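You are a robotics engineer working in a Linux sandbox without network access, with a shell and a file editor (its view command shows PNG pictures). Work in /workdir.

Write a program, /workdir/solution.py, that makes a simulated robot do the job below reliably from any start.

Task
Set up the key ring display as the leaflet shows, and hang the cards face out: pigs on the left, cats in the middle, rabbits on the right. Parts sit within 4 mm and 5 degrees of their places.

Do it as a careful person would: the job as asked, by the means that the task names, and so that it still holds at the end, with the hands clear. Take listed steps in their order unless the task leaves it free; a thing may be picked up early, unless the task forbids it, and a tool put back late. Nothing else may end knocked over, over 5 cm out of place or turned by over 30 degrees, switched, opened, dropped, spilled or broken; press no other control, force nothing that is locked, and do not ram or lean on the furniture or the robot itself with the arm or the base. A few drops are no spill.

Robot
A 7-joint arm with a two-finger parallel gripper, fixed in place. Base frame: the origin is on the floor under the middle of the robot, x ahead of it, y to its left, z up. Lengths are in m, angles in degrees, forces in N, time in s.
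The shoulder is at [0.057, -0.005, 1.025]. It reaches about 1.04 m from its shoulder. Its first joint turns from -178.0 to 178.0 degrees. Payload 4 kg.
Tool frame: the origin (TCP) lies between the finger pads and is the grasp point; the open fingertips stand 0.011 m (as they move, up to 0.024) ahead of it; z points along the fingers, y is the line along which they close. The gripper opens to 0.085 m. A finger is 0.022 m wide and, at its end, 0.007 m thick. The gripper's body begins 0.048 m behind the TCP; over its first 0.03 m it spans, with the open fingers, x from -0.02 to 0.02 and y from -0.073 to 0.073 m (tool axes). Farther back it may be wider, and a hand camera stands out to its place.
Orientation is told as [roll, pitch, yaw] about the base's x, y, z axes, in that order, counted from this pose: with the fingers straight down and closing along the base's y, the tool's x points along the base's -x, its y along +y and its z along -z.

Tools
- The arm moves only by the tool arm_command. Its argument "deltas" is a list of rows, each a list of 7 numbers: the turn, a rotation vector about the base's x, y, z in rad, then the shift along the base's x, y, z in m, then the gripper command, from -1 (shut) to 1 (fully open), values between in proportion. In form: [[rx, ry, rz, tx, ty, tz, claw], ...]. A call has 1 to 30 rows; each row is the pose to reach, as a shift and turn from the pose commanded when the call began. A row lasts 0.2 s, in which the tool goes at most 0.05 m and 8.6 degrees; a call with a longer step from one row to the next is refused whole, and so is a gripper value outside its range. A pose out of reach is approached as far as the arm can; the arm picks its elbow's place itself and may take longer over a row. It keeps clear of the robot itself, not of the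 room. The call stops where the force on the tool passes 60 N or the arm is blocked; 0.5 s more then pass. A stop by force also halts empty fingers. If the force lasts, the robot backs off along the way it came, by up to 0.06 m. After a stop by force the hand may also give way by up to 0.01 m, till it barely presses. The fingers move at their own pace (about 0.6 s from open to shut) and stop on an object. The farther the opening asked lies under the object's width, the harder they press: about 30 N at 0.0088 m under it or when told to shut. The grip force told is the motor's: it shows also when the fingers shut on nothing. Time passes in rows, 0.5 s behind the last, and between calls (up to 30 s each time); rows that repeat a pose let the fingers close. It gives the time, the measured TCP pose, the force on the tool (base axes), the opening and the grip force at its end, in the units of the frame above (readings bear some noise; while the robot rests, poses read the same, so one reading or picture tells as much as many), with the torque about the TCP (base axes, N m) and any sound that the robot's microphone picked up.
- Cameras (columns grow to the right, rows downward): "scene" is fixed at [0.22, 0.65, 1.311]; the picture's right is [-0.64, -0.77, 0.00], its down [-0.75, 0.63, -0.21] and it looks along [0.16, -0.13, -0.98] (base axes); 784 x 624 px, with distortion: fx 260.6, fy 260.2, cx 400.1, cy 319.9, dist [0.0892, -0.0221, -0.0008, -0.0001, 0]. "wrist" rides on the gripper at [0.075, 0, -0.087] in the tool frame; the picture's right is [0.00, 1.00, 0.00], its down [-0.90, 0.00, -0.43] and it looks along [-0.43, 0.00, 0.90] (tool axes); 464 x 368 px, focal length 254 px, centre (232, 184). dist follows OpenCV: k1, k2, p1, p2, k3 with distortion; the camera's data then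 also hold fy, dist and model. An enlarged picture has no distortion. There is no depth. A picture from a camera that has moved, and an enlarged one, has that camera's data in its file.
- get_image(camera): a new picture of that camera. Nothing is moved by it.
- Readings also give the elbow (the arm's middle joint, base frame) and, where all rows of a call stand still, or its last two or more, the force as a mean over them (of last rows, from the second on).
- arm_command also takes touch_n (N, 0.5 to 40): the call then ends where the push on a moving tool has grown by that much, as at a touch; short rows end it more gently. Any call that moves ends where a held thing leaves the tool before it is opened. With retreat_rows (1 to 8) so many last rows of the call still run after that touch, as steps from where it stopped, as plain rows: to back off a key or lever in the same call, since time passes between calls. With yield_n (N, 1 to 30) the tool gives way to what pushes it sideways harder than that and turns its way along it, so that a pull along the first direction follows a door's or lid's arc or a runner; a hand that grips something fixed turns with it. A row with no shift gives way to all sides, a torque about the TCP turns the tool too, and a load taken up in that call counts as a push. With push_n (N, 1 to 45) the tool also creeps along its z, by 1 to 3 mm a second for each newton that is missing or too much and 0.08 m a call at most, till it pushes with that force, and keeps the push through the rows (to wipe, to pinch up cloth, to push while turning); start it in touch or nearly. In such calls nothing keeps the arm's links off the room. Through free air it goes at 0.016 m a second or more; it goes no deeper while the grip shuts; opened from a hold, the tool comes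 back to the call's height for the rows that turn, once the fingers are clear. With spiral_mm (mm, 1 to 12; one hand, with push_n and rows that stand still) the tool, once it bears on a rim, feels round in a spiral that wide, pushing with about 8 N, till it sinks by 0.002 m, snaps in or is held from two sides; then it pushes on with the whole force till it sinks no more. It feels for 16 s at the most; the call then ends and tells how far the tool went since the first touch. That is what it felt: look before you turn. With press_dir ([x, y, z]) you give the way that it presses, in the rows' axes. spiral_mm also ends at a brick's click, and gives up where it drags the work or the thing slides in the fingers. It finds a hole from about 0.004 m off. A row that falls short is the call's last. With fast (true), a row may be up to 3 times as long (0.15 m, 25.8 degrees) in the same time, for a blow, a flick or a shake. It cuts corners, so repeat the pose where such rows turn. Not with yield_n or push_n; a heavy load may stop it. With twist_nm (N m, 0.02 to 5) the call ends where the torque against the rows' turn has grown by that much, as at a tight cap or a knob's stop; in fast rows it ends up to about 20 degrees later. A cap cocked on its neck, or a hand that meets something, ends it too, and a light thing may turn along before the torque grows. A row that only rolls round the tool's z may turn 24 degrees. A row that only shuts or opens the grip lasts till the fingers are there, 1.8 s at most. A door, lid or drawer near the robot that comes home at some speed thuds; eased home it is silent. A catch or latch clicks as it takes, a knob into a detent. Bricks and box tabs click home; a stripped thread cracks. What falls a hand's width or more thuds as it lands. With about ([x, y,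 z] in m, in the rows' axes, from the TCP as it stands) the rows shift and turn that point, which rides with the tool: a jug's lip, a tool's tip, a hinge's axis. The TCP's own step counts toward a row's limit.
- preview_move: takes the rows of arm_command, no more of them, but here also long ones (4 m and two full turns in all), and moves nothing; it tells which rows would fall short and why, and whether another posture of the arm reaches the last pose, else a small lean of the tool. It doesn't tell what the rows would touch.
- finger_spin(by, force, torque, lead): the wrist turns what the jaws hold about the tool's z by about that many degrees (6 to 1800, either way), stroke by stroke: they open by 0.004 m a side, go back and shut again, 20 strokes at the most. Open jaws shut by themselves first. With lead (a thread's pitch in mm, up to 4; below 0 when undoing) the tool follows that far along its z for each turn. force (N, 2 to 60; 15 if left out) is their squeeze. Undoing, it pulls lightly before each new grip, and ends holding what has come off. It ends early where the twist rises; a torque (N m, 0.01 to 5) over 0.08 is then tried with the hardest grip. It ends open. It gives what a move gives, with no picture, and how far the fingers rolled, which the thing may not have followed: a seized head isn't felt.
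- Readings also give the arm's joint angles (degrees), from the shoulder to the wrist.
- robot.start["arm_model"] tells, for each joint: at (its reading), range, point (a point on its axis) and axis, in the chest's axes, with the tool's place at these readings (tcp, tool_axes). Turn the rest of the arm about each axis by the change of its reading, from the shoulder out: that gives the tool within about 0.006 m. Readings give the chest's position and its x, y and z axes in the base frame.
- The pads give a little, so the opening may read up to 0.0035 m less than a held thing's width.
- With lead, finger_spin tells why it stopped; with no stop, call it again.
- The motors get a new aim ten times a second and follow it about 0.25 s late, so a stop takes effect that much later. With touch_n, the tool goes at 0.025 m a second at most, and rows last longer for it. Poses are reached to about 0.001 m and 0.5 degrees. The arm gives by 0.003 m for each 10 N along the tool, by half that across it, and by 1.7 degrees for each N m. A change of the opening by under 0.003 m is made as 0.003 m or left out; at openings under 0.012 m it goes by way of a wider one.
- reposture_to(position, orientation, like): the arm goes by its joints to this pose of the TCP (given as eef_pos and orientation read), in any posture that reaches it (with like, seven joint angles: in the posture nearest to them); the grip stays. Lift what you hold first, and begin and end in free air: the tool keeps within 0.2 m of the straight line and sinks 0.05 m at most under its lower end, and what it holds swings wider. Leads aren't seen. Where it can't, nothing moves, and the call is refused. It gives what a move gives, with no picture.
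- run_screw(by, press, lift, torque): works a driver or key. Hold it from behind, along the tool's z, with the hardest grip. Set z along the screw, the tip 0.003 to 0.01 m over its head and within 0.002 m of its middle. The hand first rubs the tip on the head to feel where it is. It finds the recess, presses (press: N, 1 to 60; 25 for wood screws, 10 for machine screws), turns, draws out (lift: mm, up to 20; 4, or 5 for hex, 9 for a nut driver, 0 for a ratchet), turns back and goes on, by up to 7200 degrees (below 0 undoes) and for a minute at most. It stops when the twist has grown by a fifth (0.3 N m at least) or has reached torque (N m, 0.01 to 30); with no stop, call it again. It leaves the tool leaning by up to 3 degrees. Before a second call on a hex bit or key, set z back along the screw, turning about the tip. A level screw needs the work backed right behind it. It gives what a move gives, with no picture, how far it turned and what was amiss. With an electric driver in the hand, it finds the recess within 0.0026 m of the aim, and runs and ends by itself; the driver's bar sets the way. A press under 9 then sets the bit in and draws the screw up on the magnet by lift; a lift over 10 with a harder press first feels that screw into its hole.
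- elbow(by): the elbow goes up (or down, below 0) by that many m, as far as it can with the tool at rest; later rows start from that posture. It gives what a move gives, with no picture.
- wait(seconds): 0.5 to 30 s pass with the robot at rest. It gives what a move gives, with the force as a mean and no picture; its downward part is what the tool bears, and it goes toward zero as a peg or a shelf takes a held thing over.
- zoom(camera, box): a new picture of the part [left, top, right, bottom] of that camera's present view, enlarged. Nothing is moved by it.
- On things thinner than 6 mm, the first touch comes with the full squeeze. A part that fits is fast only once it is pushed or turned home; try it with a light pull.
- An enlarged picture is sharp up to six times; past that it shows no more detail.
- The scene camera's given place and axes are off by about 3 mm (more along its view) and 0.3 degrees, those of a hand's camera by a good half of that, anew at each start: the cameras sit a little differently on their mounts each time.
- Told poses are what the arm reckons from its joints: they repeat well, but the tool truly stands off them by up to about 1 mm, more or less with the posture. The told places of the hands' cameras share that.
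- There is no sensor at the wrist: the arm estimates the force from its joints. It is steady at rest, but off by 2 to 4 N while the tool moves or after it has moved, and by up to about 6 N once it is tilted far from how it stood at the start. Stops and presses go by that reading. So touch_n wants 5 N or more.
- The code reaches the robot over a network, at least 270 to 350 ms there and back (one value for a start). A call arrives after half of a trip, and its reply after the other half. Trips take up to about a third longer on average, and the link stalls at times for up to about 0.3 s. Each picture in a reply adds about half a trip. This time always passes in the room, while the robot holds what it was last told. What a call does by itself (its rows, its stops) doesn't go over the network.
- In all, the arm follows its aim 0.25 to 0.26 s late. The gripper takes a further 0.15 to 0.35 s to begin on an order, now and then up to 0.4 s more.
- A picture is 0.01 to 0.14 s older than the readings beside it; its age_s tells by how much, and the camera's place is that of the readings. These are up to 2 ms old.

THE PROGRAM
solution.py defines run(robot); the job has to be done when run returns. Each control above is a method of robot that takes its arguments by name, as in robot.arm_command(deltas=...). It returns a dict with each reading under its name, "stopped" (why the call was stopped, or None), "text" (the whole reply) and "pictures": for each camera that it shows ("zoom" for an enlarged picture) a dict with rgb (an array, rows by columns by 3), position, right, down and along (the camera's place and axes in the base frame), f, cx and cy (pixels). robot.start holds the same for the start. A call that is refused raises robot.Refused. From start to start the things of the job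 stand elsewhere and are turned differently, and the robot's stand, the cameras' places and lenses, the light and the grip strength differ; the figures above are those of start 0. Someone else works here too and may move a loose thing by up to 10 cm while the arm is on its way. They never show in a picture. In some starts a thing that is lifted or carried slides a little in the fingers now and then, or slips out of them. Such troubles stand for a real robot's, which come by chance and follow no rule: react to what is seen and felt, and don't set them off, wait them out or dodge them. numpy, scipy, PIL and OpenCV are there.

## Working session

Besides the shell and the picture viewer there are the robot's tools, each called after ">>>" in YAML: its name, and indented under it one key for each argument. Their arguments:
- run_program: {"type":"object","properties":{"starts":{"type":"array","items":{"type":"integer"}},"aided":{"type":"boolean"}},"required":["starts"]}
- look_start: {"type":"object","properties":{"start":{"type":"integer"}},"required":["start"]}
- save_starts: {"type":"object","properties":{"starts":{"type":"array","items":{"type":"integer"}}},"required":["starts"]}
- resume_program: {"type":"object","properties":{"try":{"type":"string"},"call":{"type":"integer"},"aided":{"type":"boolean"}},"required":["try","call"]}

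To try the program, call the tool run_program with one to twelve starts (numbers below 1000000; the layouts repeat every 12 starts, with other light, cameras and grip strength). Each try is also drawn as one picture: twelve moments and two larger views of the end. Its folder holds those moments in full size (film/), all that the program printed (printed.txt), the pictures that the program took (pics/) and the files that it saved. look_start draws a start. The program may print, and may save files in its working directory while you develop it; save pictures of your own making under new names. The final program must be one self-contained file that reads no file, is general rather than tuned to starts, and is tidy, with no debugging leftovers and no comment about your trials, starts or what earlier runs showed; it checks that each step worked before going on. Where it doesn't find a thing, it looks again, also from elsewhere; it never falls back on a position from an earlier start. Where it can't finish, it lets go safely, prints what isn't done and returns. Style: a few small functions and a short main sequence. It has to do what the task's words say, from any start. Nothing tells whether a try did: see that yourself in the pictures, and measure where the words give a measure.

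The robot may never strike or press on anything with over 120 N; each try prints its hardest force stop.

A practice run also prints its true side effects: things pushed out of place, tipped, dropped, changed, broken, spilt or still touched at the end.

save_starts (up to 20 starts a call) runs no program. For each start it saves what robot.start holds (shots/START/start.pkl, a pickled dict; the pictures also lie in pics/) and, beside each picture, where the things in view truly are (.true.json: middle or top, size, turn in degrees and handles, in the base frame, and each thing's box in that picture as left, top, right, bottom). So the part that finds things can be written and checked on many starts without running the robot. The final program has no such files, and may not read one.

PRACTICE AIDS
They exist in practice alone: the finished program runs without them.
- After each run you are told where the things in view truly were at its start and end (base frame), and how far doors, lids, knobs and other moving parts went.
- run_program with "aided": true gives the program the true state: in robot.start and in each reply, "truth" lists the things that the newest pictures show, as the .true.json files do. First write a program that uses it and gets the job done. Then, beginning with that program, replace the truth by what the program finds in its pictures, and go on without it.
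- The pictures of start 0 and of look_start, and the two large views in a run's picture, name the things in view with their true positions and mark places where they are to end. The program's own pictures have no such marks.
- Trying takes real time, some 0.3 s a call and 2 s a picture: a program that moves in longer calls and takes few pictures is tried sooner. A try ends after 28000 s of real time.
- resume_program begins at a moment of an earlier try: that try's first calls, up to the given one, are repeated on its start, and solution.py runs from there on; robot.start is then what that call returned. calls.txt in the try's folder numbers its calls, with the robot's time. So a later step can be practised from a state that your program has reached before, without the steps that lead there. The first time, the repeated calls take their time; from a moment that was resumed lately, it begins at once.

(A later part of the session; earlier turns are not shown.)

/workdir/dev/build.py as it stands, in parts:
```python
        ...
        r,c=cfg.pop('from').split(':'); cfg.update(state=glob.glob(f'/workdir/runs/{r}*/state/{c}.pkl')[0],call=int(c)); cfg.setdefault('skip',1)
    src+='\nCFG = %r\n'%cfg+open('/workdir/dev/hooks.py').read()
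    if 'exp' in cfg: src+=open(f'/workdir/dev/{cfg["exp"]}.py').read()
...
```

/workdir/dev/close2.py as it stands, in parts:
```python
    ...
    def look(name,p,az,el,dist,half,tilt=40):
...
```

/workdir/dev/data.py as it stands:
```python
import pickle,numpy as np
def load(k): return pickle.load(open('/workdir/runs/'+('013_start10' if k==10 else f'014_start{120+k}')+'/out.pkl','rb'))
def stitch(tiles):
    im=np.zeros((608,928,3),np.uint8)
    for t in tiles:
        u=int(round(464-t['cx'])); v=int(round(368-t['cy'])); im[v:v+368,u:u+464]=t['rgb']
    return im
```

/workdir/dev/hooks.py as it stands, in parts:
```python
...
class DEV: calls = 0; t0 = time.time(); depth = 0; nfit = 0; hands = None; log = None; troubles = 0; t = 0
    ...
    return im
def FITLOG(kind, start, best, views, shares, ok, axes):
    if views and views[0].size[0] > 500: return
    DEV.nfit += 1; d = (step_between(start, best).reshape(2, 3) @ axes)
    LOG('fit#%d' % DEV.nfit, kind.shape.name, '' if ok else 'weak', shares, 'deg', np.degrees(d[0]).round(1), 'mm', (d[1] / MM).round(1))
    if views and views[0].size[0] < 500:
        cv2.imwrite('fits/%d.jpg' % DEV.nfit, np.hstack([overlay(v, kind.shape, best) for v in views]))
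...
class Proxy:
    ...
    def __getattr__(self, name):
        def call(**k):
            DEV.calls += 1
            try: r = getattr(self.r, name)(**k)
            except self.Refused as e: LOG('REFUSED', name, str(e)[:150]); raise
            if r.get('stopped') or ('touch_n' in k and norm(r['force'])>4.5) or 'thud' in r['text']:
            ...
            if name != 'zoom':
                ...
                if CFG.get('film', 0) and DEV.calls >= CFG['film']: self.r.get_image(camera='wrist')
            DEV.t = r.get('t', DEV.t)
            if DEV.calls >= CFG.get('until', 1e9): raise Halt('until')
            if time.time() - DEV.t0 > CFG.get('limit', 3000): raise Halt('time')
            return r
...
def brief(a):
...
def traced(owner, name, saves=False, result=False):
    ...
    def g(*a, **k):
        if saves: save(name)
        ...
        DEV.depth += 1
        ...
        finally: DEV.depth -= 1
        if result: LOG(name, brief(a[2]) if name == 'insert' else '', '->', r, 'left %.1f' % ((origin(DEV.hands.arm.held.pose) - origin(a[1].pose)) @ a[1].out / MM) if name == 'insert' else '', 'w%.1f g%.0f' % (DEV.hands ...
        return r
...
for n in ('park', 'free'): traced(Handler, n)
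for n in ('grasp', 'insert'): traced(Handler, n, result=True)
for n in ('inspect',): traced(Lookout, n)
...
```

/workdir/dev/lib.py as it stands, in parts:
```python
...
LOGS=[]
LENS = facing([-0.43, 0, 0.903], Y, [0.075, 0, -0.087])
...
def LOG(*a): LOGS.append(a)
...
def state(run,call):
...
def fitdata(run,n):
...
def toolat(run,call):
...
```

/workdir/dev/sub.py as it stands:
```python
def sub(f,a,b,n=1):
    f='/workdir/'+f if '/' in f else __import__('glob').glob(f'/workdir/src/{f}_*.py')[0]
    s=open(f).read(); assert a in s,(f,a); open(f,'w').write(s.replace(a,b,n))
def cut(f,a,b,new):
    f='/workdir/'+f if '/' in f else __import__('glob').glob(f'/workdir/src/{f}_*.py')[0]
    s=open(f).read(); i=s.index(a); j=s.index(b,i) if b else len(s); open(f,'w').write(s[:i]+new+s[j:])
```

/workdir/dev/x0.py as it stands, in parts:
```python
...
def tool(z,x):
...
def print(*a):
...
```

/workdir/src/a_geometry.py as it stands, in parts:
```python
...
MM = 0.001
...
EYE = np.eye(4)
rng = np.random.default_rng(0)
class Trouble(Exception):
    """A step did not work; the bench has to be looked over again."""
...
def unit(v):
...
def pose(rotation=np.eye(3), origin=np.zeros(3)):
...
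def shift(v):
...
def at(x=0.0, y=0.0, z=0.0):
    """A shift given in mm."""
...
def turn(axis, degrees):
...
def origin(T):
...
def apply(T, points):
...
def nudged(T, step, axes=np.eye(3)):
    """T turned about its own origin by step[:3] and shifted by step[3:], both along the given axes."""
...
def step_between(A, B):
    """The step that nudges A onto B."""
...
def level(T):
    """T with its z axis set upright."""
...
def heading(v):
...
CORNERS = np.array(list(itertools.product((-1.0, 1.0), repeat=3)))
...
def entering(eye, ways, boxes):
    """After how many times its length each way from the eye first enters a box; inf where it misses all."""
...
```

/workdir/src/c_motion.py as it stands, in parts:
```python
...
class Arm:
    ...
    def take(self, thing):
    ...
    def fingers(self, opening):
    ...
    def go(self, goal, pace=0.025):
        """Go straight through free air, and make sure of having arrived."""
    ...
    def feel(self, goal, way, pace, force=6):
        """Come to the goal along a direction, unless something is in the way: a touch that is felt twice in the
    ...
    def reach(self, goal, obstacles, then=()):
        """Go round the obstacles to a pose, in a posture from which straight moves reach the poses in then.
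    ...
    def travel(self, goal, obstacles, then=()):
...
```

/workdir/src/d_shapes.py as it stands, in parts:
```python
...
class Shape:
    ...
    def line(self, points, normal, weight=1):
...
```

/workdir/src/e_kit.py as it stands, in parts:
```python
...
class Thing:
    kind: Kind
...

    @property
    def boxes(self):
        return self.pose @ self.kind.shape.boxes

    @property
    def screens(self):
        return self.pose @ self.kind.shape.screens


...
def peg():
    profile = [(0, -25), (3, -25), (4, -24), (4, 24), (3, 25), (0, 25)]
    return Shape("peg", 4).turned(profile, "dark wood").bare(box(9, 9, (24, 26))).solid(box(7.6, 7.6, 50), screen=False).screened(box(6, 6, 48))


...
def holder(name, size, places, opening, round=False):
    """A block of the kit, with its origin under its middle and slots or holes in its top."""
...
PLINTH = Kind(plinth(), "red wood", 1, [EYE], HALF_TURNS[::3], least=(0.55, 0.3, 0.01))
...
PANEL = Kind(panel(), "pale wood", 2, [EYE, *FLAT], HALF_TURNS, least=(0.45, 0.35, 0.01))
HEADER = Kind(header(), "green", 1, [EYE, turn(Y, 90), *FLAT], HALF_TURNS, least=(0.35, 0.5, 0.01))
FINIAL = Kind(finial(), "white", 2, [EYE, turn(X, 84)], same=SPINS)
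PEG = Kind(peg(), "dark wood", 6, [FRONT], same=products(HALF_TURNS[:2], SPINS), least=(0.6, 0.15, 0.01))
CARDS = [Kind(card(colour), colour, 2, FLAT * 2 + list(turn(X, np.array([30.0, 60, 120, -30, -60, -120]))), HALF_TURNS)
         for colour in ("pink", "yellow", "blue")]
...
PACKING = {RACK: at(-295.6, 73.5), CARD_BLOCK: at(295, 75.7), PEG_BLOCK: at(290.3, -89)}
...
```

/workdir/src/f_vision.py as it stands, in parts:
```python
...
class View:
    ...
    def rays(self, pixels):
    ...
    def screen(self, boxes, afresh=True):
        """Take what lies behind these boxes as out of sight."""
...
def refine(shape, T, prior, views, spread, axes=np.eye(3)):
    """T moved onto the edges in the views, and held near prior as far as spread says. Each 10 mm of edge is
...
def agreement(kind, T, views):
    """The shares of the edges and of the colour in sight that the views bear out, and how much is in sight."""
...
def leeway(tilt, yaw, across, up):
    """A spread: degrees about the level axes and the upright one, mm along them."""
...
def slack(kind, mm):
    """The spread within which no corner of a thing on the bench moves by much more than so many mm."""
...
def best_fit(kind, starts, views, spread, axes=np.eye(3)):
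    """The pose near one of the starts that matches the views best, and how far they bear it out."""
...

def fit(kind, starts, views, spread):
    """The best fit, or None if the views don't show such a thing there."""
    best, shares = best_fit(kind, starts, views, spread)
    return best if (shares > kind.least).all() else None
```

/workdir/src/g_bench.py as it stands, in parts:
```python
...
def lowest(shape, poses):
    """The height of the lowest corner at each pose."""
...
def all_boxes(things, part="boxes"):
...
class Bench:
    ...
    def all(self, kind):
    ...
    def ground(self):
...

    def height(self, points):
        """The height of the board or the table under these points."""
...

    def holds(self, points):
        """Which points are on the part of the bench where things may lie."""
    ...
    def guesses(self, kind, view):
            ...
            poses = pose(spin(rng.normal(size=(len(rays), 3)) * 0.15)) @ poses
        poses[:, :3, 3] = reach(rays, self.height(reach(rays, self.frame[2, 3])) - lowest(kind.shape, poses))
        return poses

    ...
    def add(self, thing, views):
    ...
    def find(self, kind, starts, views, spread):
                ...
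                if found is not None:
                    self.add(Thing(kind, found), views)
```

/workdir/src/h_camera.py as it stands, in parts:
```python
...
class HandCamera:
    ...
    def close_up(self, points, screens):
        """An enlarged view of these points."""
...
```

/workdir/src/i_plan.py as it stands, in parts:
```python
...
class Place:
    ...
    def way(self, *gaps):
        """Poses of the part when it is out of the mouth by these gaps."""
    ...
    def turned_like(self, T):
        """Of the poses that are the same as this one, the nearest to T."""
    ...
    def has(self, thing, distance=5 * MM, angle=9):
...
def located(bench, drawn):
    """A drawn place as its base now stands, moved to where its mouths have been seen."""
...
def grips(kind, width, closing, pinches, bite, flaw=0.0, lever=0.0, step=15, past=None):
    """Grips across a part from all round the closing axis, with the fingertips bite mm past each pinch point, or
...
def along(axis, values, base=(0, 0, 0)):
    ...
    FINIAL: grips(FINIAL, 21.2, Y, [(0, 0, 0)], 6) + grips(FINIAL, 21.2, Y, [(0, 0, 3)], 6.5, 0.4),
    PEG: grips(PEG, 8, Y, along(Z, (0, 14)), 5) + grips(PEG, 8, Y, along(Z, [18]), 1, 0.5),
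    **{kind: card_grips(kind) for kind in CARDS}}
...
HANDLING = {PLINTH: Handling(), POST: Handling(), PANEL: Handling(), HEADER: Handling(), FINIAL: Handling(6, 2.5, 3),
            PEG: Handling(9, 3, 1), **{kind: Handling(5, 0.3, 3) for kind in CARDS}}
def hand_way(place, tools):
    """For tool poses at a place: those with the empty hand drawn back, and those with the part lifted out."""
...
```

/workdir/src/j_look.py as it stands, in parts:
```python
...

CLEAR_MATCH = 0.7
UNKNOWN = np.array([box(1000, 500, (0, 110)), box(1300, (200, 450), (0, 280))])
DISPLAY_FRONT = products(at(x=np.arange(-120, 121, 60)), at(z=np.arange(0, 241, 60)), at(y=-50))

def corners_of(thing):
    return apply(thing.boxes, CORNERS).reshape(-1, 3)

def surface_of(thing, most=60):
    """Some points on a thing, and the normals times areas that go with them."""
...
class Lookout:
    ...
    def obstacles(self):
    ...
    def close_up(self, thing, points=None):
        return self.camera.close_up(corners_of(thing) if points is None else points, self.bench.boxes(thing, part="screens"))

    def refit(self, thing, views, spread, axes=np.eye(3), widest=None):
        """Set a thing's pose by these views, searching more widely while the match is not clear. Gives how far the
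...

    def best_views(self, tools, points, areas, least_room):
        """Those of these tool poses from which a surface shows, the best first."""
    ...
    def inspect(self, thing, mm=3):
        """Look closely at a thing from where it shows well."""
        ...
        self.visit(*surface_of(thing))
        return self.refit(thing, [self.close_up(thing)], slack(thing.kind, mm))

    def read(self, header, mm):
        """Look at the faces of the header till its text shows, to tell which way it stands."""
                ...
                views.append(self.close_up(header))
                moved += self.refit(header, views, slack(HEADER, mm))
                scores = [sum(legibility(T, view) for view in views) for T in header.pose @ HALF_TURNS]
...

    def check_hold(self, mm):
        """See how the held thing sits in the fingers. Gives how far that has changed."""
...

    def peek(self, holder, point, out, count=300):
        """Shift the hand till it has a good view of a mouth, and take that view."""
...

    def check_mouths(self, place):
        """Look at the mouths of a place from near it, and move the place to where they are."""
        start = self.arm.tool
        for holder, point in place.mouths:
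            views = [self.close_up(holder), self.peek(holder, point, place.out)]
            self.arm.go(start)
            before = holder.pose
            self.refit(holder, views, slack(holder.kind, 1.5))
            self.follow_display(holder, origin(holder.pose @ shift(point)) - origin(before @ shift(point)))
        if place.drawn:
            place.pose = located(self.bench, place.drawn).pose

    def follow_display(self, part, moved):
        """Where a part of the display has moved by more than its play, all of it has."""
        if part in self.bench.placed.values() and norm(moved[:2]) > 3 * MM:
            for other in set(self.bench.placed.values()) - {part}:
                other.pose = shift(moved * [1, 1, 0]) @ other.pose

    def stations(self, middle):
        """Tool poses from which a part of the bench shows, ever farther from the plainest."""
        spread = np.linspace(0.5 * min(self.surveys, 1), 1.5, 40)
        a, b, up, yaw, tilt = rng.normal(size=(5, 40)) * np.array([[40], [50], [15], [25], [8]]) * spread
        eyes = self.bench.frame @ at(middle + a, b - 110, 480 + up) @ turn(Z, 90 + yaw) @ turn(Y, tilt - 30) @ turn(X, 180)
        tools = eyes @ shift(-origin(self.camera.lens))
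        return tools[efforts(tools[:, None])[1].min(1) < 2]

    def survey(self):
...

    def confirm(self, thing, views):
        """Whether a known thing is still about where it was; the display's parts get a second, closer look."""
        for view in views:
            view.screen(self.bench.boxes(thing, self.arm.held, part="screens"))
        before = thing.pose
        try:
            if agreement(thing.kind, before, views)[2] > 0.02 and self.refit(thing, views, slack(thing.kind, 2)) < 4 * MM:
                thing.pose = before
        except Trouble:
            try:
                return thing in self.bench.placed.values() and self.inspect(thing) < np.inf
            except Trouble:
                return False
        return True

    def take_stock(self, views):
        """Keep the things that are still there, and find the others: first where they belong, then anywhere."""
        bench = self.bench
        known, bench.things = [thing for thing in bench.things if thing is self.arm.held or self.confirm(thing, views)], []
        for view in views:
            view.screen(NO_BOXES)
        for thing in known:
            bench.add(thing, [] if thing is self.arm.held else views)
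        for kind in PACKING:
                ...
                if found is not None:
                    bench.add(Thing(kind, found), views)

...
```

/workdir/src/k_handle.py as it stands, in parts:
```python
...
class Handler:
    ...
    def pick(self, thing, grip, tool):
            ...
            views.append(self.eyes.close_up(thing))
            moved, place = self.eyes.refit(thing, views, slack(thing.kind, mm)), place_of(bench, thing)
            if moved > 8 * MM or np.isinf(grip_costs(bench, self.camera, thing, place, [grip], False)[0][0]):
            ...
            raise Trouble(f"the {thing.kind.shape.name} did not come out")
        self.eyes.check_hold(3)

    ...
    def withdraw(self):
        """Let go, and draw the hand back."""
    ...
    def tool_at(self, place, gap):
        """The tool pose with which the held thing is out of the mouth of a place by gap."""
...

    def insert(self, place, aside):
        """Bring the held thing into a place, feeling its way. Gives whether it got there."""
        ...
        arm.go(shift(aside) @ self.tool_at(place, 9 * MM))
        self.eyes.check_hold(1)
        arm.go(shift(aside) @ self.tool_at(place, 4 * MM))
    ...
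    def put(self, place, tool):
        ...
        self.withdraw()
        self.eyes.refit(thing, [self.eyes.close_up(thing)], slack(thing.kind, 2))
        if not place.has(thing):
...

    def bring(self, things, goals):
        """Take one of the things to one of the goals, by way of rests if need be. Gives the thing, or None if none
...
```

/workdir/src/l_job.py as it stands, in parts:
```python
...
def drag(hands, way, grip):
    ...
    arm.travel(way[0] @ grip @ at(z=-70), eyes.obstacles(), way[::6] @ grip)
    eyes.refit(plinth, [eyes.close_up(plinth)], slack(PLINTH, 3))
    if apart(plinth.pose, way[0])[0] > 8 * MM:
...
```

View /workdir/tmp/a.png

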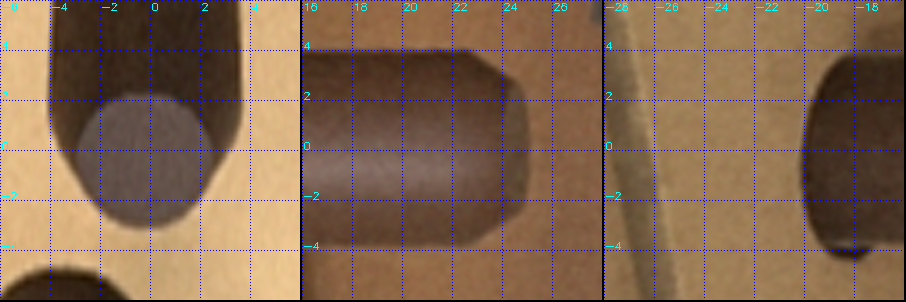

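```bash
cd /workdir && python - <<'E'
import sys; sys.path.insert(0,'dev')
from sub import *
sub('e','[(0, -25), (3, -25), (4, -24), (4, 24), (3, 25), (0, 25)]','[(0, -25), (2.7, -25), (3.94, -23), (3.94, 23), (2.7, 25), (0, 25)]')
cut('f','def fit(kind',None,'''def fit(kind, starts, views, spread):
    """The best fit, or None if the views don't show such a thing there."""
    best, shares = best_fit(kind, starts, views, spread)
    return best if (shares > kind.least).all() else None


def track(thing, views, spreads, axes=np.eye(3)):
    """Set a thing's pose by these views: within the first spread, unless a wider one matches clearly better.
    Gives how far its farthest corner has moved."""
    kind, before, fits = thing.kind, thing.corners, []
    for count, spread in zip((1, 4, 8), spreads):
        starts = nudged(thing.pose, rng.normal(size=(count, 6)) * (spread - spreads[0]) * 0.7, axes)
        found, (edges, colour, _) = best_fit(kind, starts, views, spread, axes)
        if edges > min(kind.least[0], 0.42) and colour > kind.least[1] - 0.38:
            fits.append((edges - 0.12 * (count > 1), found))
            if edges > 0.78:
                break
    if not fits:
        raise Trouble(f"the {kind.shape.name} is not where it was thought to be")
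    thing.pose = max(fits, key=lambda pair: pair[0])[1]
    return norm(thing.corners - before, axis=1).max()


def settled(kind, T):
    """T, set exactly upright or flat where a thing of this kind nearly is so."""
    axes = T[:3, 2:3].T if len(kind.same) > 1 else T[:3, :3].T
    up = max(np.concatenate([axes, -axes]), key=lambda axis: axis[2])
    return T if kind in CARDS or up[2] < 0.99 else nudged(T, np.append(np.cross(up, Z), np.zeros(3)))


def refit(thing, views, mm):
    """Track a thing that stands or lies within about so many mm of where it was."""
    wide, thing.pose = slack(thing.kind, mm), settled(thing.kind, thing.pose)
    steady = thing.kind not in CARDS and np.abs(thing.pose[2, :3]).max() > 0.9999
    return track(thing, views, [np.minimum(wide, leeway(0.3 if steady else 3, 90, 99, 0.7)), 2 * wide, 4 * wide])


''')
sub('e','''    @property
    def screens(self):''','''    @property
    def corners(self):
        return apply(self.boxes, CORNERS).reshape(-1, 3)

    @property
    def screens(self):''')
cut('j','def corners_of','def surface_of','')
sub('j','CLEAR_MATCH = 0.7\n','')
sub('j','corners_of(thing) if','thing.corners if')
cut('j','    def refit(','    def best_views','')
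sub('j','self.refit(thing, [self.close_up(thing)], slack(thing.kind, mm))','refit(thing, [self.close_up(thing)], mm)')
sub('j','self.refit(header, views, slack(HEADER, mm))','refit(header, views, mm)')
sub('j','self.refit(holder, views, slack(holder.kind, 1.5))','refit(holder, views, 1.5)')
sub('j','self.refit(thing, views, slack(thing.kind, 2))','refit(thing, views, 2)')
cut('j','    def check_hold','    def peek','''    def check_hold(self):
        """See how the held thing sits in the fingers. Gives how far that has changed."""
        arm, thing = self.arm, self.arm.held
        wobble = HANDLING[thing.kind].wobble
        spreads = [np.append(np.radians([wobble, mm, wobble]), np.array([mm, 0.4, mm]) * MM) for mm in (0.6, 4, 11)]
        moved = track(thing, [self.close_up(thing)], spreads, arm.tool[:3, :3])
        arm.take(thing)
        return moved

''')
for f,a,b in (('k','self.eyes.refit(thing, views, slack(thing.kind, mm))','refit(thing, views, mm)'),('k','check_hold(3)','check_hold()'),('k','check_hold(3)','check_hold()'),('k','check_hold(1)','check_hold()'),
  ('k','''        self.eyes.refit(thing, [self.eyes.close_up(thing)], slack(thing.kind, 2))''','''        thing.pose = place.turned_like(thing.pose)
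        refit(thing, [self.eyes.close_up(thing)], 2)'''),('l','eyes.refit(plinth, [eyes.close_up(plinth)], slack(PLINTH, 3))','refit(plinth, [eyes.close_up(plinth)], 3)')): sub(f,a,b)
E
grep -n "eyes.refit\|self.refit\|corners_of" src/*; cat > tmp/t1.py <<'E'
exec(open('/workdir/dev/lib.py').read())
def test(run,ns,base=None,slide=np.zeros(6)):
  for n in ns:
    k,start,best,axes,V=fitdata(run,n); tool=V[0].camera@inv(LENS@h.camera.mount)
    if base is None: base=inv(tool)@start
    P=tool@base; w=HANDLING[k].wobble; th=Thing(k,nudged(P,slide,axes)); LOGS.clear()
    track(th,V,[np.append(np.radians([w, mm, w]), np.array([mm, 0.4, mm]) * MM) for mm in (0.6, 4, 11)],axes)
    print(n,k.shape.name,[l[1][0].round(2).item() for l in LOGS],(step_between(P,th.pose).reshape(2,3)@axes*[[57.3],[1000]]).ravel().round(1))
k,s,b,ax,V=fitdata('027',35); h=state('027',318)
P=level(s); P[2,3]=0.779; A=refine(k.shape,P,P,V,leeway(.2,.2,2,.3)); hold=inv(toolat('027',327))@A
test('027',[36,37,38,39,41],hold); test('027',[36,37,38,39,41],hold,np.array([0,0,0,2,0,4])*MM);test('027',[36,37,38,39,41],hold,np.array([0,150,0,-4,0,-8])*MM);  test('027',[12,13,14,17]); test('027',[21,22,24]);test('025',[35,36,38])
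E
python tmp/t1.py
```

```text
36 peg [0.88] [-0.5  0.4  0.2  0.2 -0.2 -0.2]
37 peg [0.81] [-0.1  0.3  0.   0.2 -0.  -0.3]
38 peg [0.8] [-0.7  0.6  0.3  0.2 -0.1 -0.2]
39 peg [0.81] [-0.3  0.5  0.1  0.3 -0.  -0.2]
41 peg [0.82] [-0.4  0.3  0.2  0.2  0.  -0.2]
36 peg [0.78] [-0.8 -0.7  0.3 -0.4 -0.3  3.1]
37 peg [0.74, 0.82] [-0.7 -1.1  0.3 -0.3 -0.2  3.5]
38 peg [0.73, 0.75, 0.77] [ 0.1 -0.4 -0.   0.2  0.1  3.3]
39 peg [0.67, 0.76, 0.77] [-0.   0.2  0.   2.   0.   3.9]
41 peg [0.73, 0.82] [-0.1 -0.4  0.  -0.4  0.1  2.8]
36 peg [0.66, 0.87] [-0.5  0.8  0.2  0.2 -0.2 -0.3]
37 peg [0.67, 0.81] [-0.8  5.7  0.4 -1.  -0.2 -0.6]
38 peg [0.57, 0.74, 0.75] [-0.1 18.9  0.  -8.3  0.2 12.4]
39 peg [0.6, 0.74, 0.78] [-0.3 17.2  0.2 -8.7  0.2 12.7]
41 peg [0.52, 0.76, 0.77] [-0.3 15.6  0.2 -7.9  0.2 11.4]
12 header [0.94] [-0.1  0.3 -0.2  0.1 -0.8 -0.2]
13 header [0.88] [-0.1 -0.2 -0.2 -0.1 -0.6  0.2]
14 header [0.84] [-0.1 -0.2 -0.2 -0.  -0.6  0.1]
17 header [0.91] [-0.1 -0.3 -0.2 -0.1 -0.6  0.3]
21 finial [0.78, 0.78] [-0.6  0.1  0.1  0.5 -0.4  0.2]
22 finial [0.7, 0.71, 0.38] [ 0.5 -0.   0.2  0.6 -0.2  0.4]
24 finial [0.52, 0.38, 0.46] [-2.5 -0.   2.3 -0.4  0.1 -0.2]
35 post [0.79] [-0.3 -0.2  0.1  1.  -0.4  0.1]
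36 post [0.82] [-0.3 -0.3  0.   1.2 -0.5 -0.2]
38 post [0.79] [-0.3 -0.  -0.   1.1 -0.5  0.1]
```

```bash
cd /workdir && head -2 runs/027_start5/calls.txt | cut -c1-200; tail -1 runs/027_start5/calls.txt | cut -c1-200; python - <<'E'
import sys; sys.path.insert(0,'dev')
from sub import *
sub('dev/hooks.py',"'mm', (d[1] / MM).round(1))\n","'mm', (d[1] / MM).round(1), err(kind, best, axes))\n")
sub('dev/hooks.py',"def FITLOG","""WORDS = {'pink card': 'pig', 'yellow card': 'cat', 'blue card': 'rabbit', 'peg': 'wooden peg', 'panel': 'peg panel', 'post': 'post', 'plinth': 'plinth', 'header': 'header', 'finial': 'finial'}
def err(kind, T, axes):
    c = [np.array(t['centre']) for t in getattr(DEV, 'truth', None) or [] if WORDS.get(kind.shape.name, '?') in t['name'] and 'centre' in t]
    mid = origin(T @ (at(z=-3.4) if kind is FINIAL else at(y=-6.3) if kind in CARDS else EYE))
    return 'ERR %s' % ((min((mid - q for q in c), key=norm) @ axes) / MM).round(1) if c else ''
def FITLOG""")
sub('dev/hooks.py',"            DEV.t = r.get('t', DEV.t)\n","            DEV.t = r.get('t', DEV.t); DEV.truth = r.get('truth')\n")
sub('dev/hooks.py',"'' if ok else 'weak', shares, 'deg', np.degrees(d[0]).round(1), 'mm', (d[1]","shares[:2], np.degrees(d[0]).round(1), (d[1]")
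E
python dev/build.py troubles=1 from=027:318 limit=2400
```

```text
1 7.1 s reposture_to
2 7.4 s zoom
397 762.0 s zoom
```

>>> resume_program:
  try: "027_start5"
  call: 318
  aided: true

```text
start 5: the program ran to its end; ended at 869 s after 115 calls; force stops 0; side effects: none; picture: runs/028_start5/film.png
truly, at the start (base frame, m): display plinth middle [0.286, 0.607, 0.764], turned -52.0 degrees; grooved post middle [-0.094, 0.618, 0.764], turned 43.0 degrees; grooved post middle [-0.048, 0.665, 0.764], turned 43.0 degrees; peg panel middle [0.081, 0.804, 0.797], turned -44.0 degrees; dark wooden peg middle [0.308, 0.316, 0.78], turned -44.0 degrees; pig key ring card middle [0.528, 0.421, 0.756], turned 28.0 degrees; dark wooden peg middle [0.348, 0.278, 0.78], turned -44.0 degrees; cat key ring card middle [0.549, 0.351, 0.761], turned -44.0 degrees; dark wooden peg middle [0.387, 0.24, 0.78], turned -44.0 degrees; rabbit key ring card middle [0.427, 0.428, 0.792], turned -44.0 degrees; peg panel middle [0.043, 0.765, 0.797], turned -44.0 degrees; dark wooden peg middle [0.27, 0.277, 0.78], turned -44.0 degrees; pig key ring card middle [0.596, 0.229, 0.744], turned 73.0 degrees; dark wooden peg middle [0.31, 0.239, 0.78], turned -44.0 degrees; cat key ring card middle [0.378, 0.378, 0.792], turned -44.0 degrees; dark wooden peg middle [0.35, 0.201, 0.78], turned -44.0 degrees
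truly, at the end (base frame, m): display plinth middle [0.267, 0.575, 0.764], turned -48.0 degrees; grooved post middle [0.203, 0.666, 0.866], turned -48.0 degrees; peg panel middle [0.276, 0.583, 0.905], turned -48.0 degrees; dark wooden peg middle [0.308, 0.316, 0.78], turned -44.0 degrees; dark wooden peg middle [0.202, 0.611, 0.783], turned 133.0 degrees; dark wooden peg middle [0.387, 0.24, 0.78], turned -44.0 degrees; peg panel middle [0.276, 0.584, 0.821], turned -48.0 degrees; dark wooden peg middle [0.271, 0.277, 0.78], turned -44.0 degrees; pig key ring card middle [0.596, 0.229, 0.744], turned 73.0 degrees; dark wooden peg middle [0.31, 0.239, 0.78], turned -44.0 degrees; cat key ring card middle [0.378, 0.378, 0.792], turned -44.0 degrees; dark wooden peg middle [0.35, 0.201, 0.78], turned -44.0 degrees; rabbit key ring card middle [0.436, 0.323, 0.792], turned -44.0 degrees; green header sign middle [0.277, 0.583, 0.973], turned -48.0 degrees; white clay finial middle [0.2, 0.669, 0.982], turned 27.0 degrees; display ware board middle [0.203, 0.506, 0.744], turned -44.0 degrees
Trouble: the peg does not sit right
Trouble: the finial can't be reached
halt troubles
calls 433 real 244 troubles 2
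```

```bash
cd /workdir && cut -c1-150 runs/028_start5/log.txt | head -60; grep -n "" runs/027_start5/calls.txt | sed -n '195,199p;312,320p' | tr '\n' '|'; wc -l runs/025_start5/calls.txt; grep -c REFUSED runs/025_start5/log.txt
```

```text
318 0s carry_out step8 peg
318 6s pick peg[262 -62 32] x[1 0 0] z[0 0 1] grip8@[3 0 10] z[0.5 0 -0.9] x[-0.9 0 -0.5] 
322 12s fit#1 peg [0.78 0.94] [0 -0.1 2.9] [-1.9 -0.9 0.3] ERR [-2.3 -1.7 0.7]
322 12s fit#2 peg [0.61 1] [8.2 -11.9 16.1] [-4.9 -1.9 0.6] ERR [-5.2 -4.8 3.3]
322 12s fit#3 peg [0.63 0.89] [25.4 -43.6 49.9] [-12.9 -21.2 -1.8] ERR [-11.5 -11.4 1.5]
324 14s fit#4 peg [0.73 0.91] [-0.1 -0.1 -0.1] [-0.3 -0.1 -0.2] ERR [-2.6 -1.8 0.5]
324 14s fit#5 peg [0.73 0.97] [-0.9 -4 0.3] [-2.2 0 -0.1] ERR [-3.1 -2.4 0.3]
324 14s fit#6 peg [0.65 0.78] [10.4 -24.7 9.7] [-4.7 1.8 5.4] ERR [-6 -5.2 6.2]
327 17s grasp -> True w8.1 g27
329 19s fit#7 peg [0.68 0.77] [0.1 0.4 -0.1] [0.4 -0.1 -0.1] ERR [-2 -0.3 -0.2]
329 19s fit#8 peg [0.84 0.9] [0 -2.2 0] [3.9 -0.3 0.6] ERR [1.2 -0.6 -0.9]
329 20s put step8 peg[-64 78 103] x[1 0 0] z[0 -1 0.2] 
333 28s fit#9 peg [0.82 0.72] [0 -0.1 0.1] [-0.4 0.3 0] ERR [-1.8 -2.7 -0.2]
337 32s fit#10 panel [0.7 0.64] [-0.3 -0.4 -0.5] [-0.8 3.1 -1.3] ERR [-1.4 1.9 -2.1]
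337 32s fit#11 panel [0.68 0.62] [0.3 -0.5 0.2] [2.5 4.3 -1] ERR [-0.9 2.4 -2]
337 33s fit#12 panel [0.69 0.65] [-2.2 1.4 -0.1] [1.2 4.5 1.4] ERR [-1 2.3 -1.7]
339 35s fit#13 peg [0.83 0.74] [0.1 0 0] [-0.3 0 -0.2] ERR [-1.5 -2.3 -0.4]
341 37s arm_command 16 F [-2.5 -2.9 2.6] w8.1 STOP in row 8: the force on the tool chan 
342 40s arm_command 12 F [-1.8 -0.5 1.8] w8.1 STOP in row 5: the force on the tool chan 
343 42s arm_command 11 F [-1.4 -1.1 1.5] w8.1 STOP in row 5: the force on the tool chan 
343 42s insert [0 0 0] -> False left 9.2 
346 44s fit#14 peg [0.84 0.74] [-0.1 0 0] [-0.5 -0.6 -0.3] ERR [-1.2 -2.8 -0.3]
348 47s arm_command 17 F [-4.2 -1.4 0.9] w8.1 STOP in row 10: the force on the tool cha 
349 50s arm_command 11 F [-2.3 -1.3 1.4] w8.1 STOP in row 6: the force on the tool chan 
350 52s arm_command 8 F [-2.2 -2 2] w8.1 STOP in row 4: the force on the tool chan 
350 52s insert [-0.8 0.7 -0.1] -> False left 6.2 
353 55s fit#15 peg [0.85 0.72] [-0.4 0.4 0.2] [0.9 0.2 0.2] ERR [-1.4 -2 0.1]
355 58s arm_command 16 F [-1.4 -2 -0.4] w8.1 STOP in row 13: the force on the tool cha 
356 60s arm_command 7 F [-1.3 -0.6 1.1] w8.1 STOP in row 5: the force on the tool chan 
357 63s arm_command 6 F [-3.2 -0.6 1.3] w8.1 STOP in row 6: the force on the tool chan 
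358 65s arm_command 3 F [-5 -2.5 -0.6] w8.1 
358 65s insert [-0.2 0.3 0.4] -> True left -1.1 
361 68s fit#16 peg [0.27 0.57] [0.6 -1 -1.7] [-2.5 -0.2 -0.1] ERR [6.9 -2.4 66]
361 68s fit#17 peg [0.46 0.93] [17.3 -1.9 69.4] [-17.8 3.7 2.4] ERR [-9.9 -0.2 66.2]
361 69s fit#18 peg [0.47 0.9] [-1 59.8 -55.8] [-19.9 -0.1 -1] ERR [-10.1 0.7 64.8]
361 69s TROUBLE Trouble('the peg does not sit right') ['carry_out', 'bring', 'put']
361 69s look_over
429 233s missing ['peg'] undone [6, 8, 9, 10, 11, 12, 13, 14, 15, 16, 17, 18, 19]
429 233s carry_out step6 finial
429 233s pick finial[-119 113 238] x[-0.8 -0.3 0.5] z[0.5 0.1 0.9] grip21@[-2 0 -3] z[-0.3 0 -1] x[-1 0 0.3] 
433 244s fit#19 finial [0.81 0.99] [0.5 0.1 2.9] [1.8 -0.1 0.1] ERR [-3.5 -0.2 2.3]
433 244s free 
433 244s TROUBLE Trouble("the finial can't be reached") ['carry_out', 'free']
433 244s END t 868.8
195:195 366.1 s arm_command|196:196 368.2 s reposture_to|197:197 370.9 s reposture_to|198:198 373.5 s arm_command|199:199 374.5 s reposture_to|312:312 574.1 s arm_command|313:313 574.4 s zoom|314:314 575.8 s arm_command|315:315 579.0 s arm_command|316:316 581.1 s arm_command|317:317 583.7 s arm_command|318:318 584.0 s zoom|319:319 592.8 s arm_command|320:320 595.0 s reposture_to|350 runs/025_start5/calls.txt
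13
```

```bash
cd /workdir && python - <<'E'
import sys; sys.path.insert(0,'dev')
from sub import *
sub('dev/hooks.py',"key=norm) @ axes) / MM)","key=norm) @ DEV.hands.bench.frame[:3, :3]) / MM)")
sub('dev/hooks.py',"except self.Refused as e: LOG(","except self.Refused as e: DEV.calls -= 1; LOG(")
E
cat > tmp/t2.py <<'E'
exec(open('/workdir/dev/lib.py').read())
h=state('027',318); F=h.bench.frame[:3,:3]
for n,e in ((8,[1.2,-.6,-.9]),(9,[-1.8,-2.7,-.2]),(13,[-1.5,-2.3,-.4]),(15,[-1.4,-2,.1])):
    k,s,b,ax,V=fitdata('028',n); print(n,ax@e@F,'z',ax[:,2]@F,'x',ax[:,0]@F,'peg',b[:3,2]@F)
print(np.array([-1.4,1.9,-2.1])@F, np.array([-2.6,-1.8,.5])@F)
E
python tmp/t2.py; sed -n '/^339/,/^360/p' runs/028_start5/moves.txt | cut -c1-130 | head -12;  python dev/fm.py 028 x1 10 13 15 16
```

```text
8 [-0.67  1.46  0.18] z [ 0.02 -0.5  -0.87] x [-0.04  0.87 -0.5 ] peg [-0.  0.  1.]
9 [-2.99 -1.18 -0.48] z [-0.12  0.75 -0.65] x [0.23 0.66 0.72] peg [-0.01 -0.98  0.21]
13 [-2.52 -1.15 -0.22] z [-0.13  0.75 -0.65] x [0.23 0.66 0.72] peg [-0.01 -0.98  0.21]
15 [-2.26 -0.73 -0.56] z [-0.12  0.75 -0.65] x [0.23 0.66 0.72] peg [-0.02 -0.98  0.2 ]
[-2.33  0.38 -2.1 ] [-0.6 -3.1  0.5]
```

View /workdir/tmp/a.png

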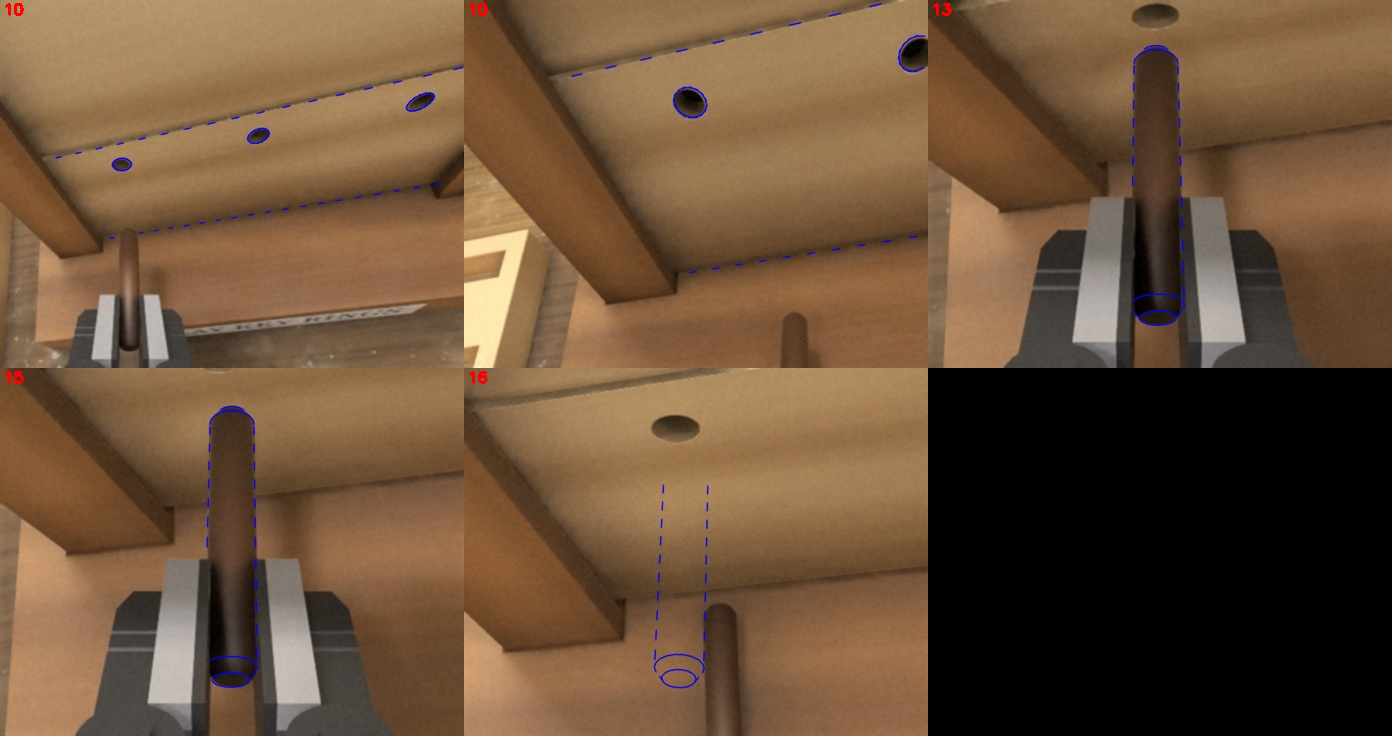

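```bash
cd /workdir && cat > tmp/t2.py <<'E'
exec(open('/workdir/dev/lib.py').read())
h=state('027',318); F=h.bench.frame[:3,:3]; L=LENS@h.camera.mount
k,s7,b,ax,V=fitdata('028',7); hold=inv(V[0].camera@inv(L))@s7
for n,e in ((8,[1.2,-.6,-.9]),(9,[-1.8,-2.7,-.2]),(13,[-1.5,-2.3,-.4]),(14,[-1.2,-2.8,-.3]),(15,[-1.4,-2,.1])):
    k,s,b,ax,V=fitdata('028',n); P=V[0].camera@inv(L)@hold; truth=origin(b)-ax@e*MM
    sp=np.append(np.radians([1,.3,1]),np.array([3,.4,3])*MM)
    T,sh=best_fit(k,[P]*3,V,sp,ax); print(n,sh[:2],(step_between(P,T).reshape(2,3)@ax*[[57.3],[1000]]).ravel().round(1),'ERR',(origin(T)-truth)@F/MM, 'old',(step_between(P,b).reshape(2,3)@ax*[[57.3],[1000]]).ravel().round(1))
print(origin(L)/MM, h.camera.lens.round(4), LENS.round(4))
E
python tmp/t2.py
```

```text
8 [0.79 0.82] [ 0.1 -0.1 -0.   2.  -0.   4.3] ERR [-0.24 -2.47 -3.43] old [-0.  -0.1 -0.   3.6 -0.3 -0.8]
9 [0.81 0.72] [ 0.1  0.  -0.   3.2 -0.1 -0.3] ERR [-3.14 -0.96 -1.35] old [-0.  -0.2  0.   3.7 -0.2 -1. ]
13 [0.82 0.74] [-0.   0.   0.   3.4 -0.1 -0.5] ERR [-2.61 -1.01 -0.68] old [-0.  -0.3  0.1  3.7 -0.1 -0.9]
14 [0.84 0.74] [-0.1  0.   0.1  3.4 -0.1 -0.5] ERR [-3.05 -0.73 -0.34] old [-0.1 -0.2  0.1  3.7 -0.1 -0.9]
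15 [0.85 0.72] [-0.2  0.1  0.1  3.8 -0.1 -1.2] ERR [-2.04 -0.81 -0.27] old [-0.6  0.2  0.3  3.6 -0.2 -0.9]
[ 73.91  -1.77 -90.07] [[ 0.   -0.9  -0.43  0.07]
 [ 1.    0.   -0.   -0.  ]
 [ 0.   -0.43  0.9  -0.09]
 [ 0.    0.    0.    1.  ]] [[ 0.   -0.9  -0.43  0.07]
 [ 1.    0.    0.    0.  ]
 [ 0.   -0.43  0.9  -0.09]
 [ 0.    0.    0.    1.  ]]
```

```bash
cd /workdir && python - <<'E'
import sys; sys.path.insert(0,'dev')
from sub import *
cut('k','    def insert(','    def bring','''    def short_of(self, place):
        """How far the held thing still has to go into a place."""
        return (origin(self.arm.held.pose) - origin(place.pose)) @ place.out

    def lower(self, place, aside):
        """Bring the held thing into a place, feeling its way. Gives whether it got there."""
        legs = [(-5 * MM, MM), (4 * MM - place.depth, 5 * MM)] * (place.depth > 0.012)
        legs += [(-place.depth - HANDLING[place.kind].press * MM, MM)]
        all(self.arm.feel(shift(aside) @ self.tool_at(place, gap), -place.out, 1.2 * pace) for gap, pace in legs)
        return self.short_of(place) < min(0.45 * place.depth or 1, 5 * MM)

    def push(self, place):
        """Push the held peg into its hole, with a light grip that lets it turn into line. The display gives way before
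        the arm feels it, so the camera tells how far the peg is in. Gives whether it got there."""
        arm, firm = self.arm, self.arm.asked
        arm.fingers(self.width - 2.2 * MM)
        for goal, worst in np.array([(6, 9.5), (-4, 7), (-4, 3.5), (-3, 3.5)]) * MM:
            arm.line(shift((goal - self.short_of(place)) * place.out) @ arm.tool, 1.2 * MM, touch_n=12)
            self.eyes.follow_mouths(place)
            if not 0.5 * MM < self.short_of(place) < worst:
                break
        if self.short_of(place) < 3.5 * MM:
            return True
        arm.fingers(firm)
        return False

    def insert(self, place, miss):
        """Try to bring the held thing into a place, aiming so far to the side that the camera judges worst."""
        aside = miss * unit(np.cross(self.arm.tool[:3, 1], place.out) + 0.25 * rng.normal(size=3))
        aside -= (aside @ place.out) * place.out
        self.arm.go(shift(aside) @ self.tool_at(place, 9 * MM))
        self.eyes.check_hold()
        self.arm.go(shift(aside) @ self.tool_at(place, 4 * MM))
        return self.push(place) if place.kind is PEG and place.out[2] < 0.9 else self.lower(place, aside)

    def put(self, place, tool):
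        """Set the held thing into a place. It stays in the hand where it has slid so that the way has to be planned anew."""
        arm, thing = self.arm, self.arm.held
        (back,), (lifted,) = hand_way(place, tool[None])
        arm.travel(lifted[-1], self.eyes.obstacles(), [tool, back[-1]])
        if self.eyes.check_hold() > 4 * MM:
            return
        for miss in np.array([0, 1.3, -1.3, 0.3, 2.6, -2.6]) * MM:
            self.eyes.check_mouths(place)
            if self.insert(place, miss):
                break
            arm.line(shift((place.depth + 0.04 - self.short_of(place)) * place.out) @ arm.tool, 5 * MM)
        else:
            raise Trouble(f"the {thing.kind.shape.name} did not go in")
        self.withdraw()
        thing.pose = place.turned_like(thing.pose)
        refit(thing, [self.eyes.close_up(thing)], 3)
        if not place.has(thing):
            raise Trouble(f"the {thing.kind.shape.name} does not sit right")

''')
cut('j','    def check_mouths','    def stations','''    def check_mouths(self, place):
        """Look at the mouths of a place from two sides, and move the place to where they are."""
        start = self.arm.tool
        for holder, point in place.mouths:
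            views = [self.close_up(holder), self.peek(holder, point, place.out)]
            self.arm.go(start)
            self.update(holder, views, 1.5)
        if place.drawn:
            place.pose = located(self.bench, place.drawn).pose

    def follow_mouths(self, place):
        """See from here whether the holder of a place has given way, and move the place along."""
        for holder, _ in place.mouths:
            self.update(holder, [self.close_up(holder)], 3)
        place.pose = located(self.bench, place.drawn).pose

    def update(self, thing, views, mm):
        """Refit a thing. Where a broad part of the display has moved by more than its play, all of it has."""
        before, moved = thing.pose, refit(thing, views, mm)
        if moved > 2.5 * MM and thing.kind in (PLINTH, PANEL) and thing in self.bench.placed.values():
            slid = shift(origin(thing.pose) * [1, 1, 0]) @ turn(Z, heading(thing.pose[:3, 0]) - heading(before[:3, 0]))
            for other in set(self.bench.placed.values()) - {thing}:
                other.pose = slid @ shift(origin(before) * [-1, -1, 0]) @ other.pose
        return moved

''')
sub('j','return refit(thing, [self.close_up(thing)], mm)','return self.update(thing, [self.close_up(thing)], mm)')
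sub('j','''spreads = [np.append(np.radians([wobble, mm, wobble]), np.array([mm, 0.4, mm]) * MM) for mm in (0.6, 4, 11)]''',
'''spreads = [np.append(np.radians([wobble, angle, wobble]), np.array([mm, 0.4, mm]) * MM)
                   for angle, mm in ((0.4, 1), (2, 4), (10, 10))]''')
cut('j','    def confirm','    def take_stock','''    def confirm(self, thing, views):
        """Whether a known thing is still about where it was. A part of the display that seems amiss gets a closer look."""
        for view in views:
            view.screen(self.bench.boxes(thing, self.arm.held, part="screens"))
        before, placed = thing.pose, thing in self.bench.placed.values()
        try:
            if agreement(thing.kind, before, views)[2] < 0.02 and not placed:
                return True
            if (self.update if thing.kind is PLINTH else refit)(thing, views, 2) < 4 * MM:
                thing.pose = before if thing.kind is not PLINTH else thing.pose
                return True
            if not placed:
                return True
        except Trouble:
            if not placed:
                return False
        try:
            thing.pose = before
            return self.inspect(thing) < np.inf
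        except Trouble:
            return False

''')
sub('i','PEG: grips(PEG, 8, Y, along(Z, (0, 14)), 5) + grips(PEG, 8, Y, along(Z, [18]), 1, 0.5),','PEG: grips(PEG, 8, Y, along(Z, [17]), 1) + grips(PEG, 8, Y, along(Z, (0, 13)), 4, 3),')
# things may lie on the plinth and the holders
cut('g','    def height(','    def holds','''    def floor(self):
        """The boxes that things can lie on."""
        return np.concatenate([self.ground(), all_boxes([thing for thing in self.things if thing.kind in (PLINTH, *PACKING)])])

''')
sub('g','''        poses[:, :3, 3] = reach(rays, self.height(reach(rays, self.frame[2, 3])) - lowest(kind.shape, poses))
''','''        heights = view.eye[2] + rays[:, 2] * np.minimum(entering(view.eye, rays, self.floor()), 2)
        poses[:, :3, 3] = reach(rays, heights - lowest(kind.shape, poses))
''')
sub('g','self.add(Thing(kind, found), views)','self.add(Thing(kind, settled(kind, found)), views)')
sub('j','bench.add(Thing(kind, found), views)','bench.add(Thing(kind, settled(kind, found)), views)')
sub('dev/hooks.py',"for n in ('grasp', 'insert')","for n in ('grasp', 'insert')")
sub('dev/hooks.py',"brief(a[2]) if name == 'insert' else ''","a[2] / MM if name == 'insert' else ''")
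E
python dev/build.py troubles=1 from=027:318 limit=2400
```

```text
(no output)
```

>>> resume_program:
  try: "027_start5"
  call: 318
  aided: true

```text
start 5: the program ran to its end; ended at 900 s after 155 calls; force stops 0; side effects: show post0 is still touched; picture: runs/029_start5/film.png
truly, at the start (base frame, m): display plinth middle [0.286, 0.607, 0.764], turned -52.0 degrees; grooved post middle [-0.094, 0.618, 0.764], turned 43.0 degrees; grooved post middle [-0.048, 0.665, 0.764], turned 43.0 degrees; peg panel middle [0.081, 0.804, 0.797], turned -44.0 degrees; dark wooden peg middle [0.308, 0.316, 0.78], turned -44.0 degrees; pig key ring card middle [0.528, 0.421, 0.756], turned 28.0 degrees; dark wooden peg middle [0.348, 0.278, 0.78], turned -44.0 degrees; cat key ring card middle [0.549, 0.351, 0.761], turned -44.0 degrees; dark wooden peg middle [0.387, 0.24, 0.78], turned -44.0 degrees; rabbit key ring card middle [0.427, 0.428, 0.792], turned -44.0 degrees; peg panel middle [0.043, 0.765, 0.797], turned -44.0 degrees; dark wooden peg middle [0.27, 0.277, 0.78], turned -44.0 degrees; pig key ring card middle [0.596, 0.229, 0.744], turned 73.0 degrees; dark wooden peg middle [0.31, 0.239, 0.78], turned -44.0 degrees; cat key ring card middle [0.378, 0.378, 0.792], turned -44.0 degrees; dark wooden peg middle [0.35, 0.201, 0.78], turned -44.0 degrees
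truly, at the end (base frame, m): display plinth middle [0.26, 0.571, 0.764], turned -45.0 degrees; grooved post middle [0.351, 0.498, 0.932], turned 135.0 degrees; grooved post middle [0.188, 0.66, 0.866], turned -45.0 degrees; peg panel middle [0.269, 0.579, 0.94], turned -45.0 degrees; dark wooden peg middle [0.308, 0.316, 0.78], turned -44.0 degrees; pig key ring card middle [0.528, 0.421, 0.756], turned 28.0 degrees; dark wooden peg middle [0.291, 0.528, 0.901], turned -41.0 degrees; cat key ring card middle [0.549, 0.351, 0.761], turned -44.0 degrees; dark wooden peg middle [0.387, 0.24, 0.78], turned -44.0 degrees; peg panel middle [0.271, 0.577, 0.852], turned -45.0 degrees; dark wooden peg middle [0.27, 0.277, 0.78], turned -44.0 degrees; dark wooden peg middle [0.249, 0.57, 0.88], turned -44.0 degrees; cat key ring card middle [0.378, 0.378, 0.792], turned -44.0 degrees; dark wooden peg middle [0.208, 0.611, 0.858], turned -45.0 degrees; rabbit key ring card middle [0.436, 0.322, 0.792], turned -44.0 degrees; green header sign middle [0.261, 0.587, 1.008], turned -45.0 degrees
Trouble: the arm found no way
Trouble: the arm found no way
halt troubles
calls 469 real 224 troubles 2
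```

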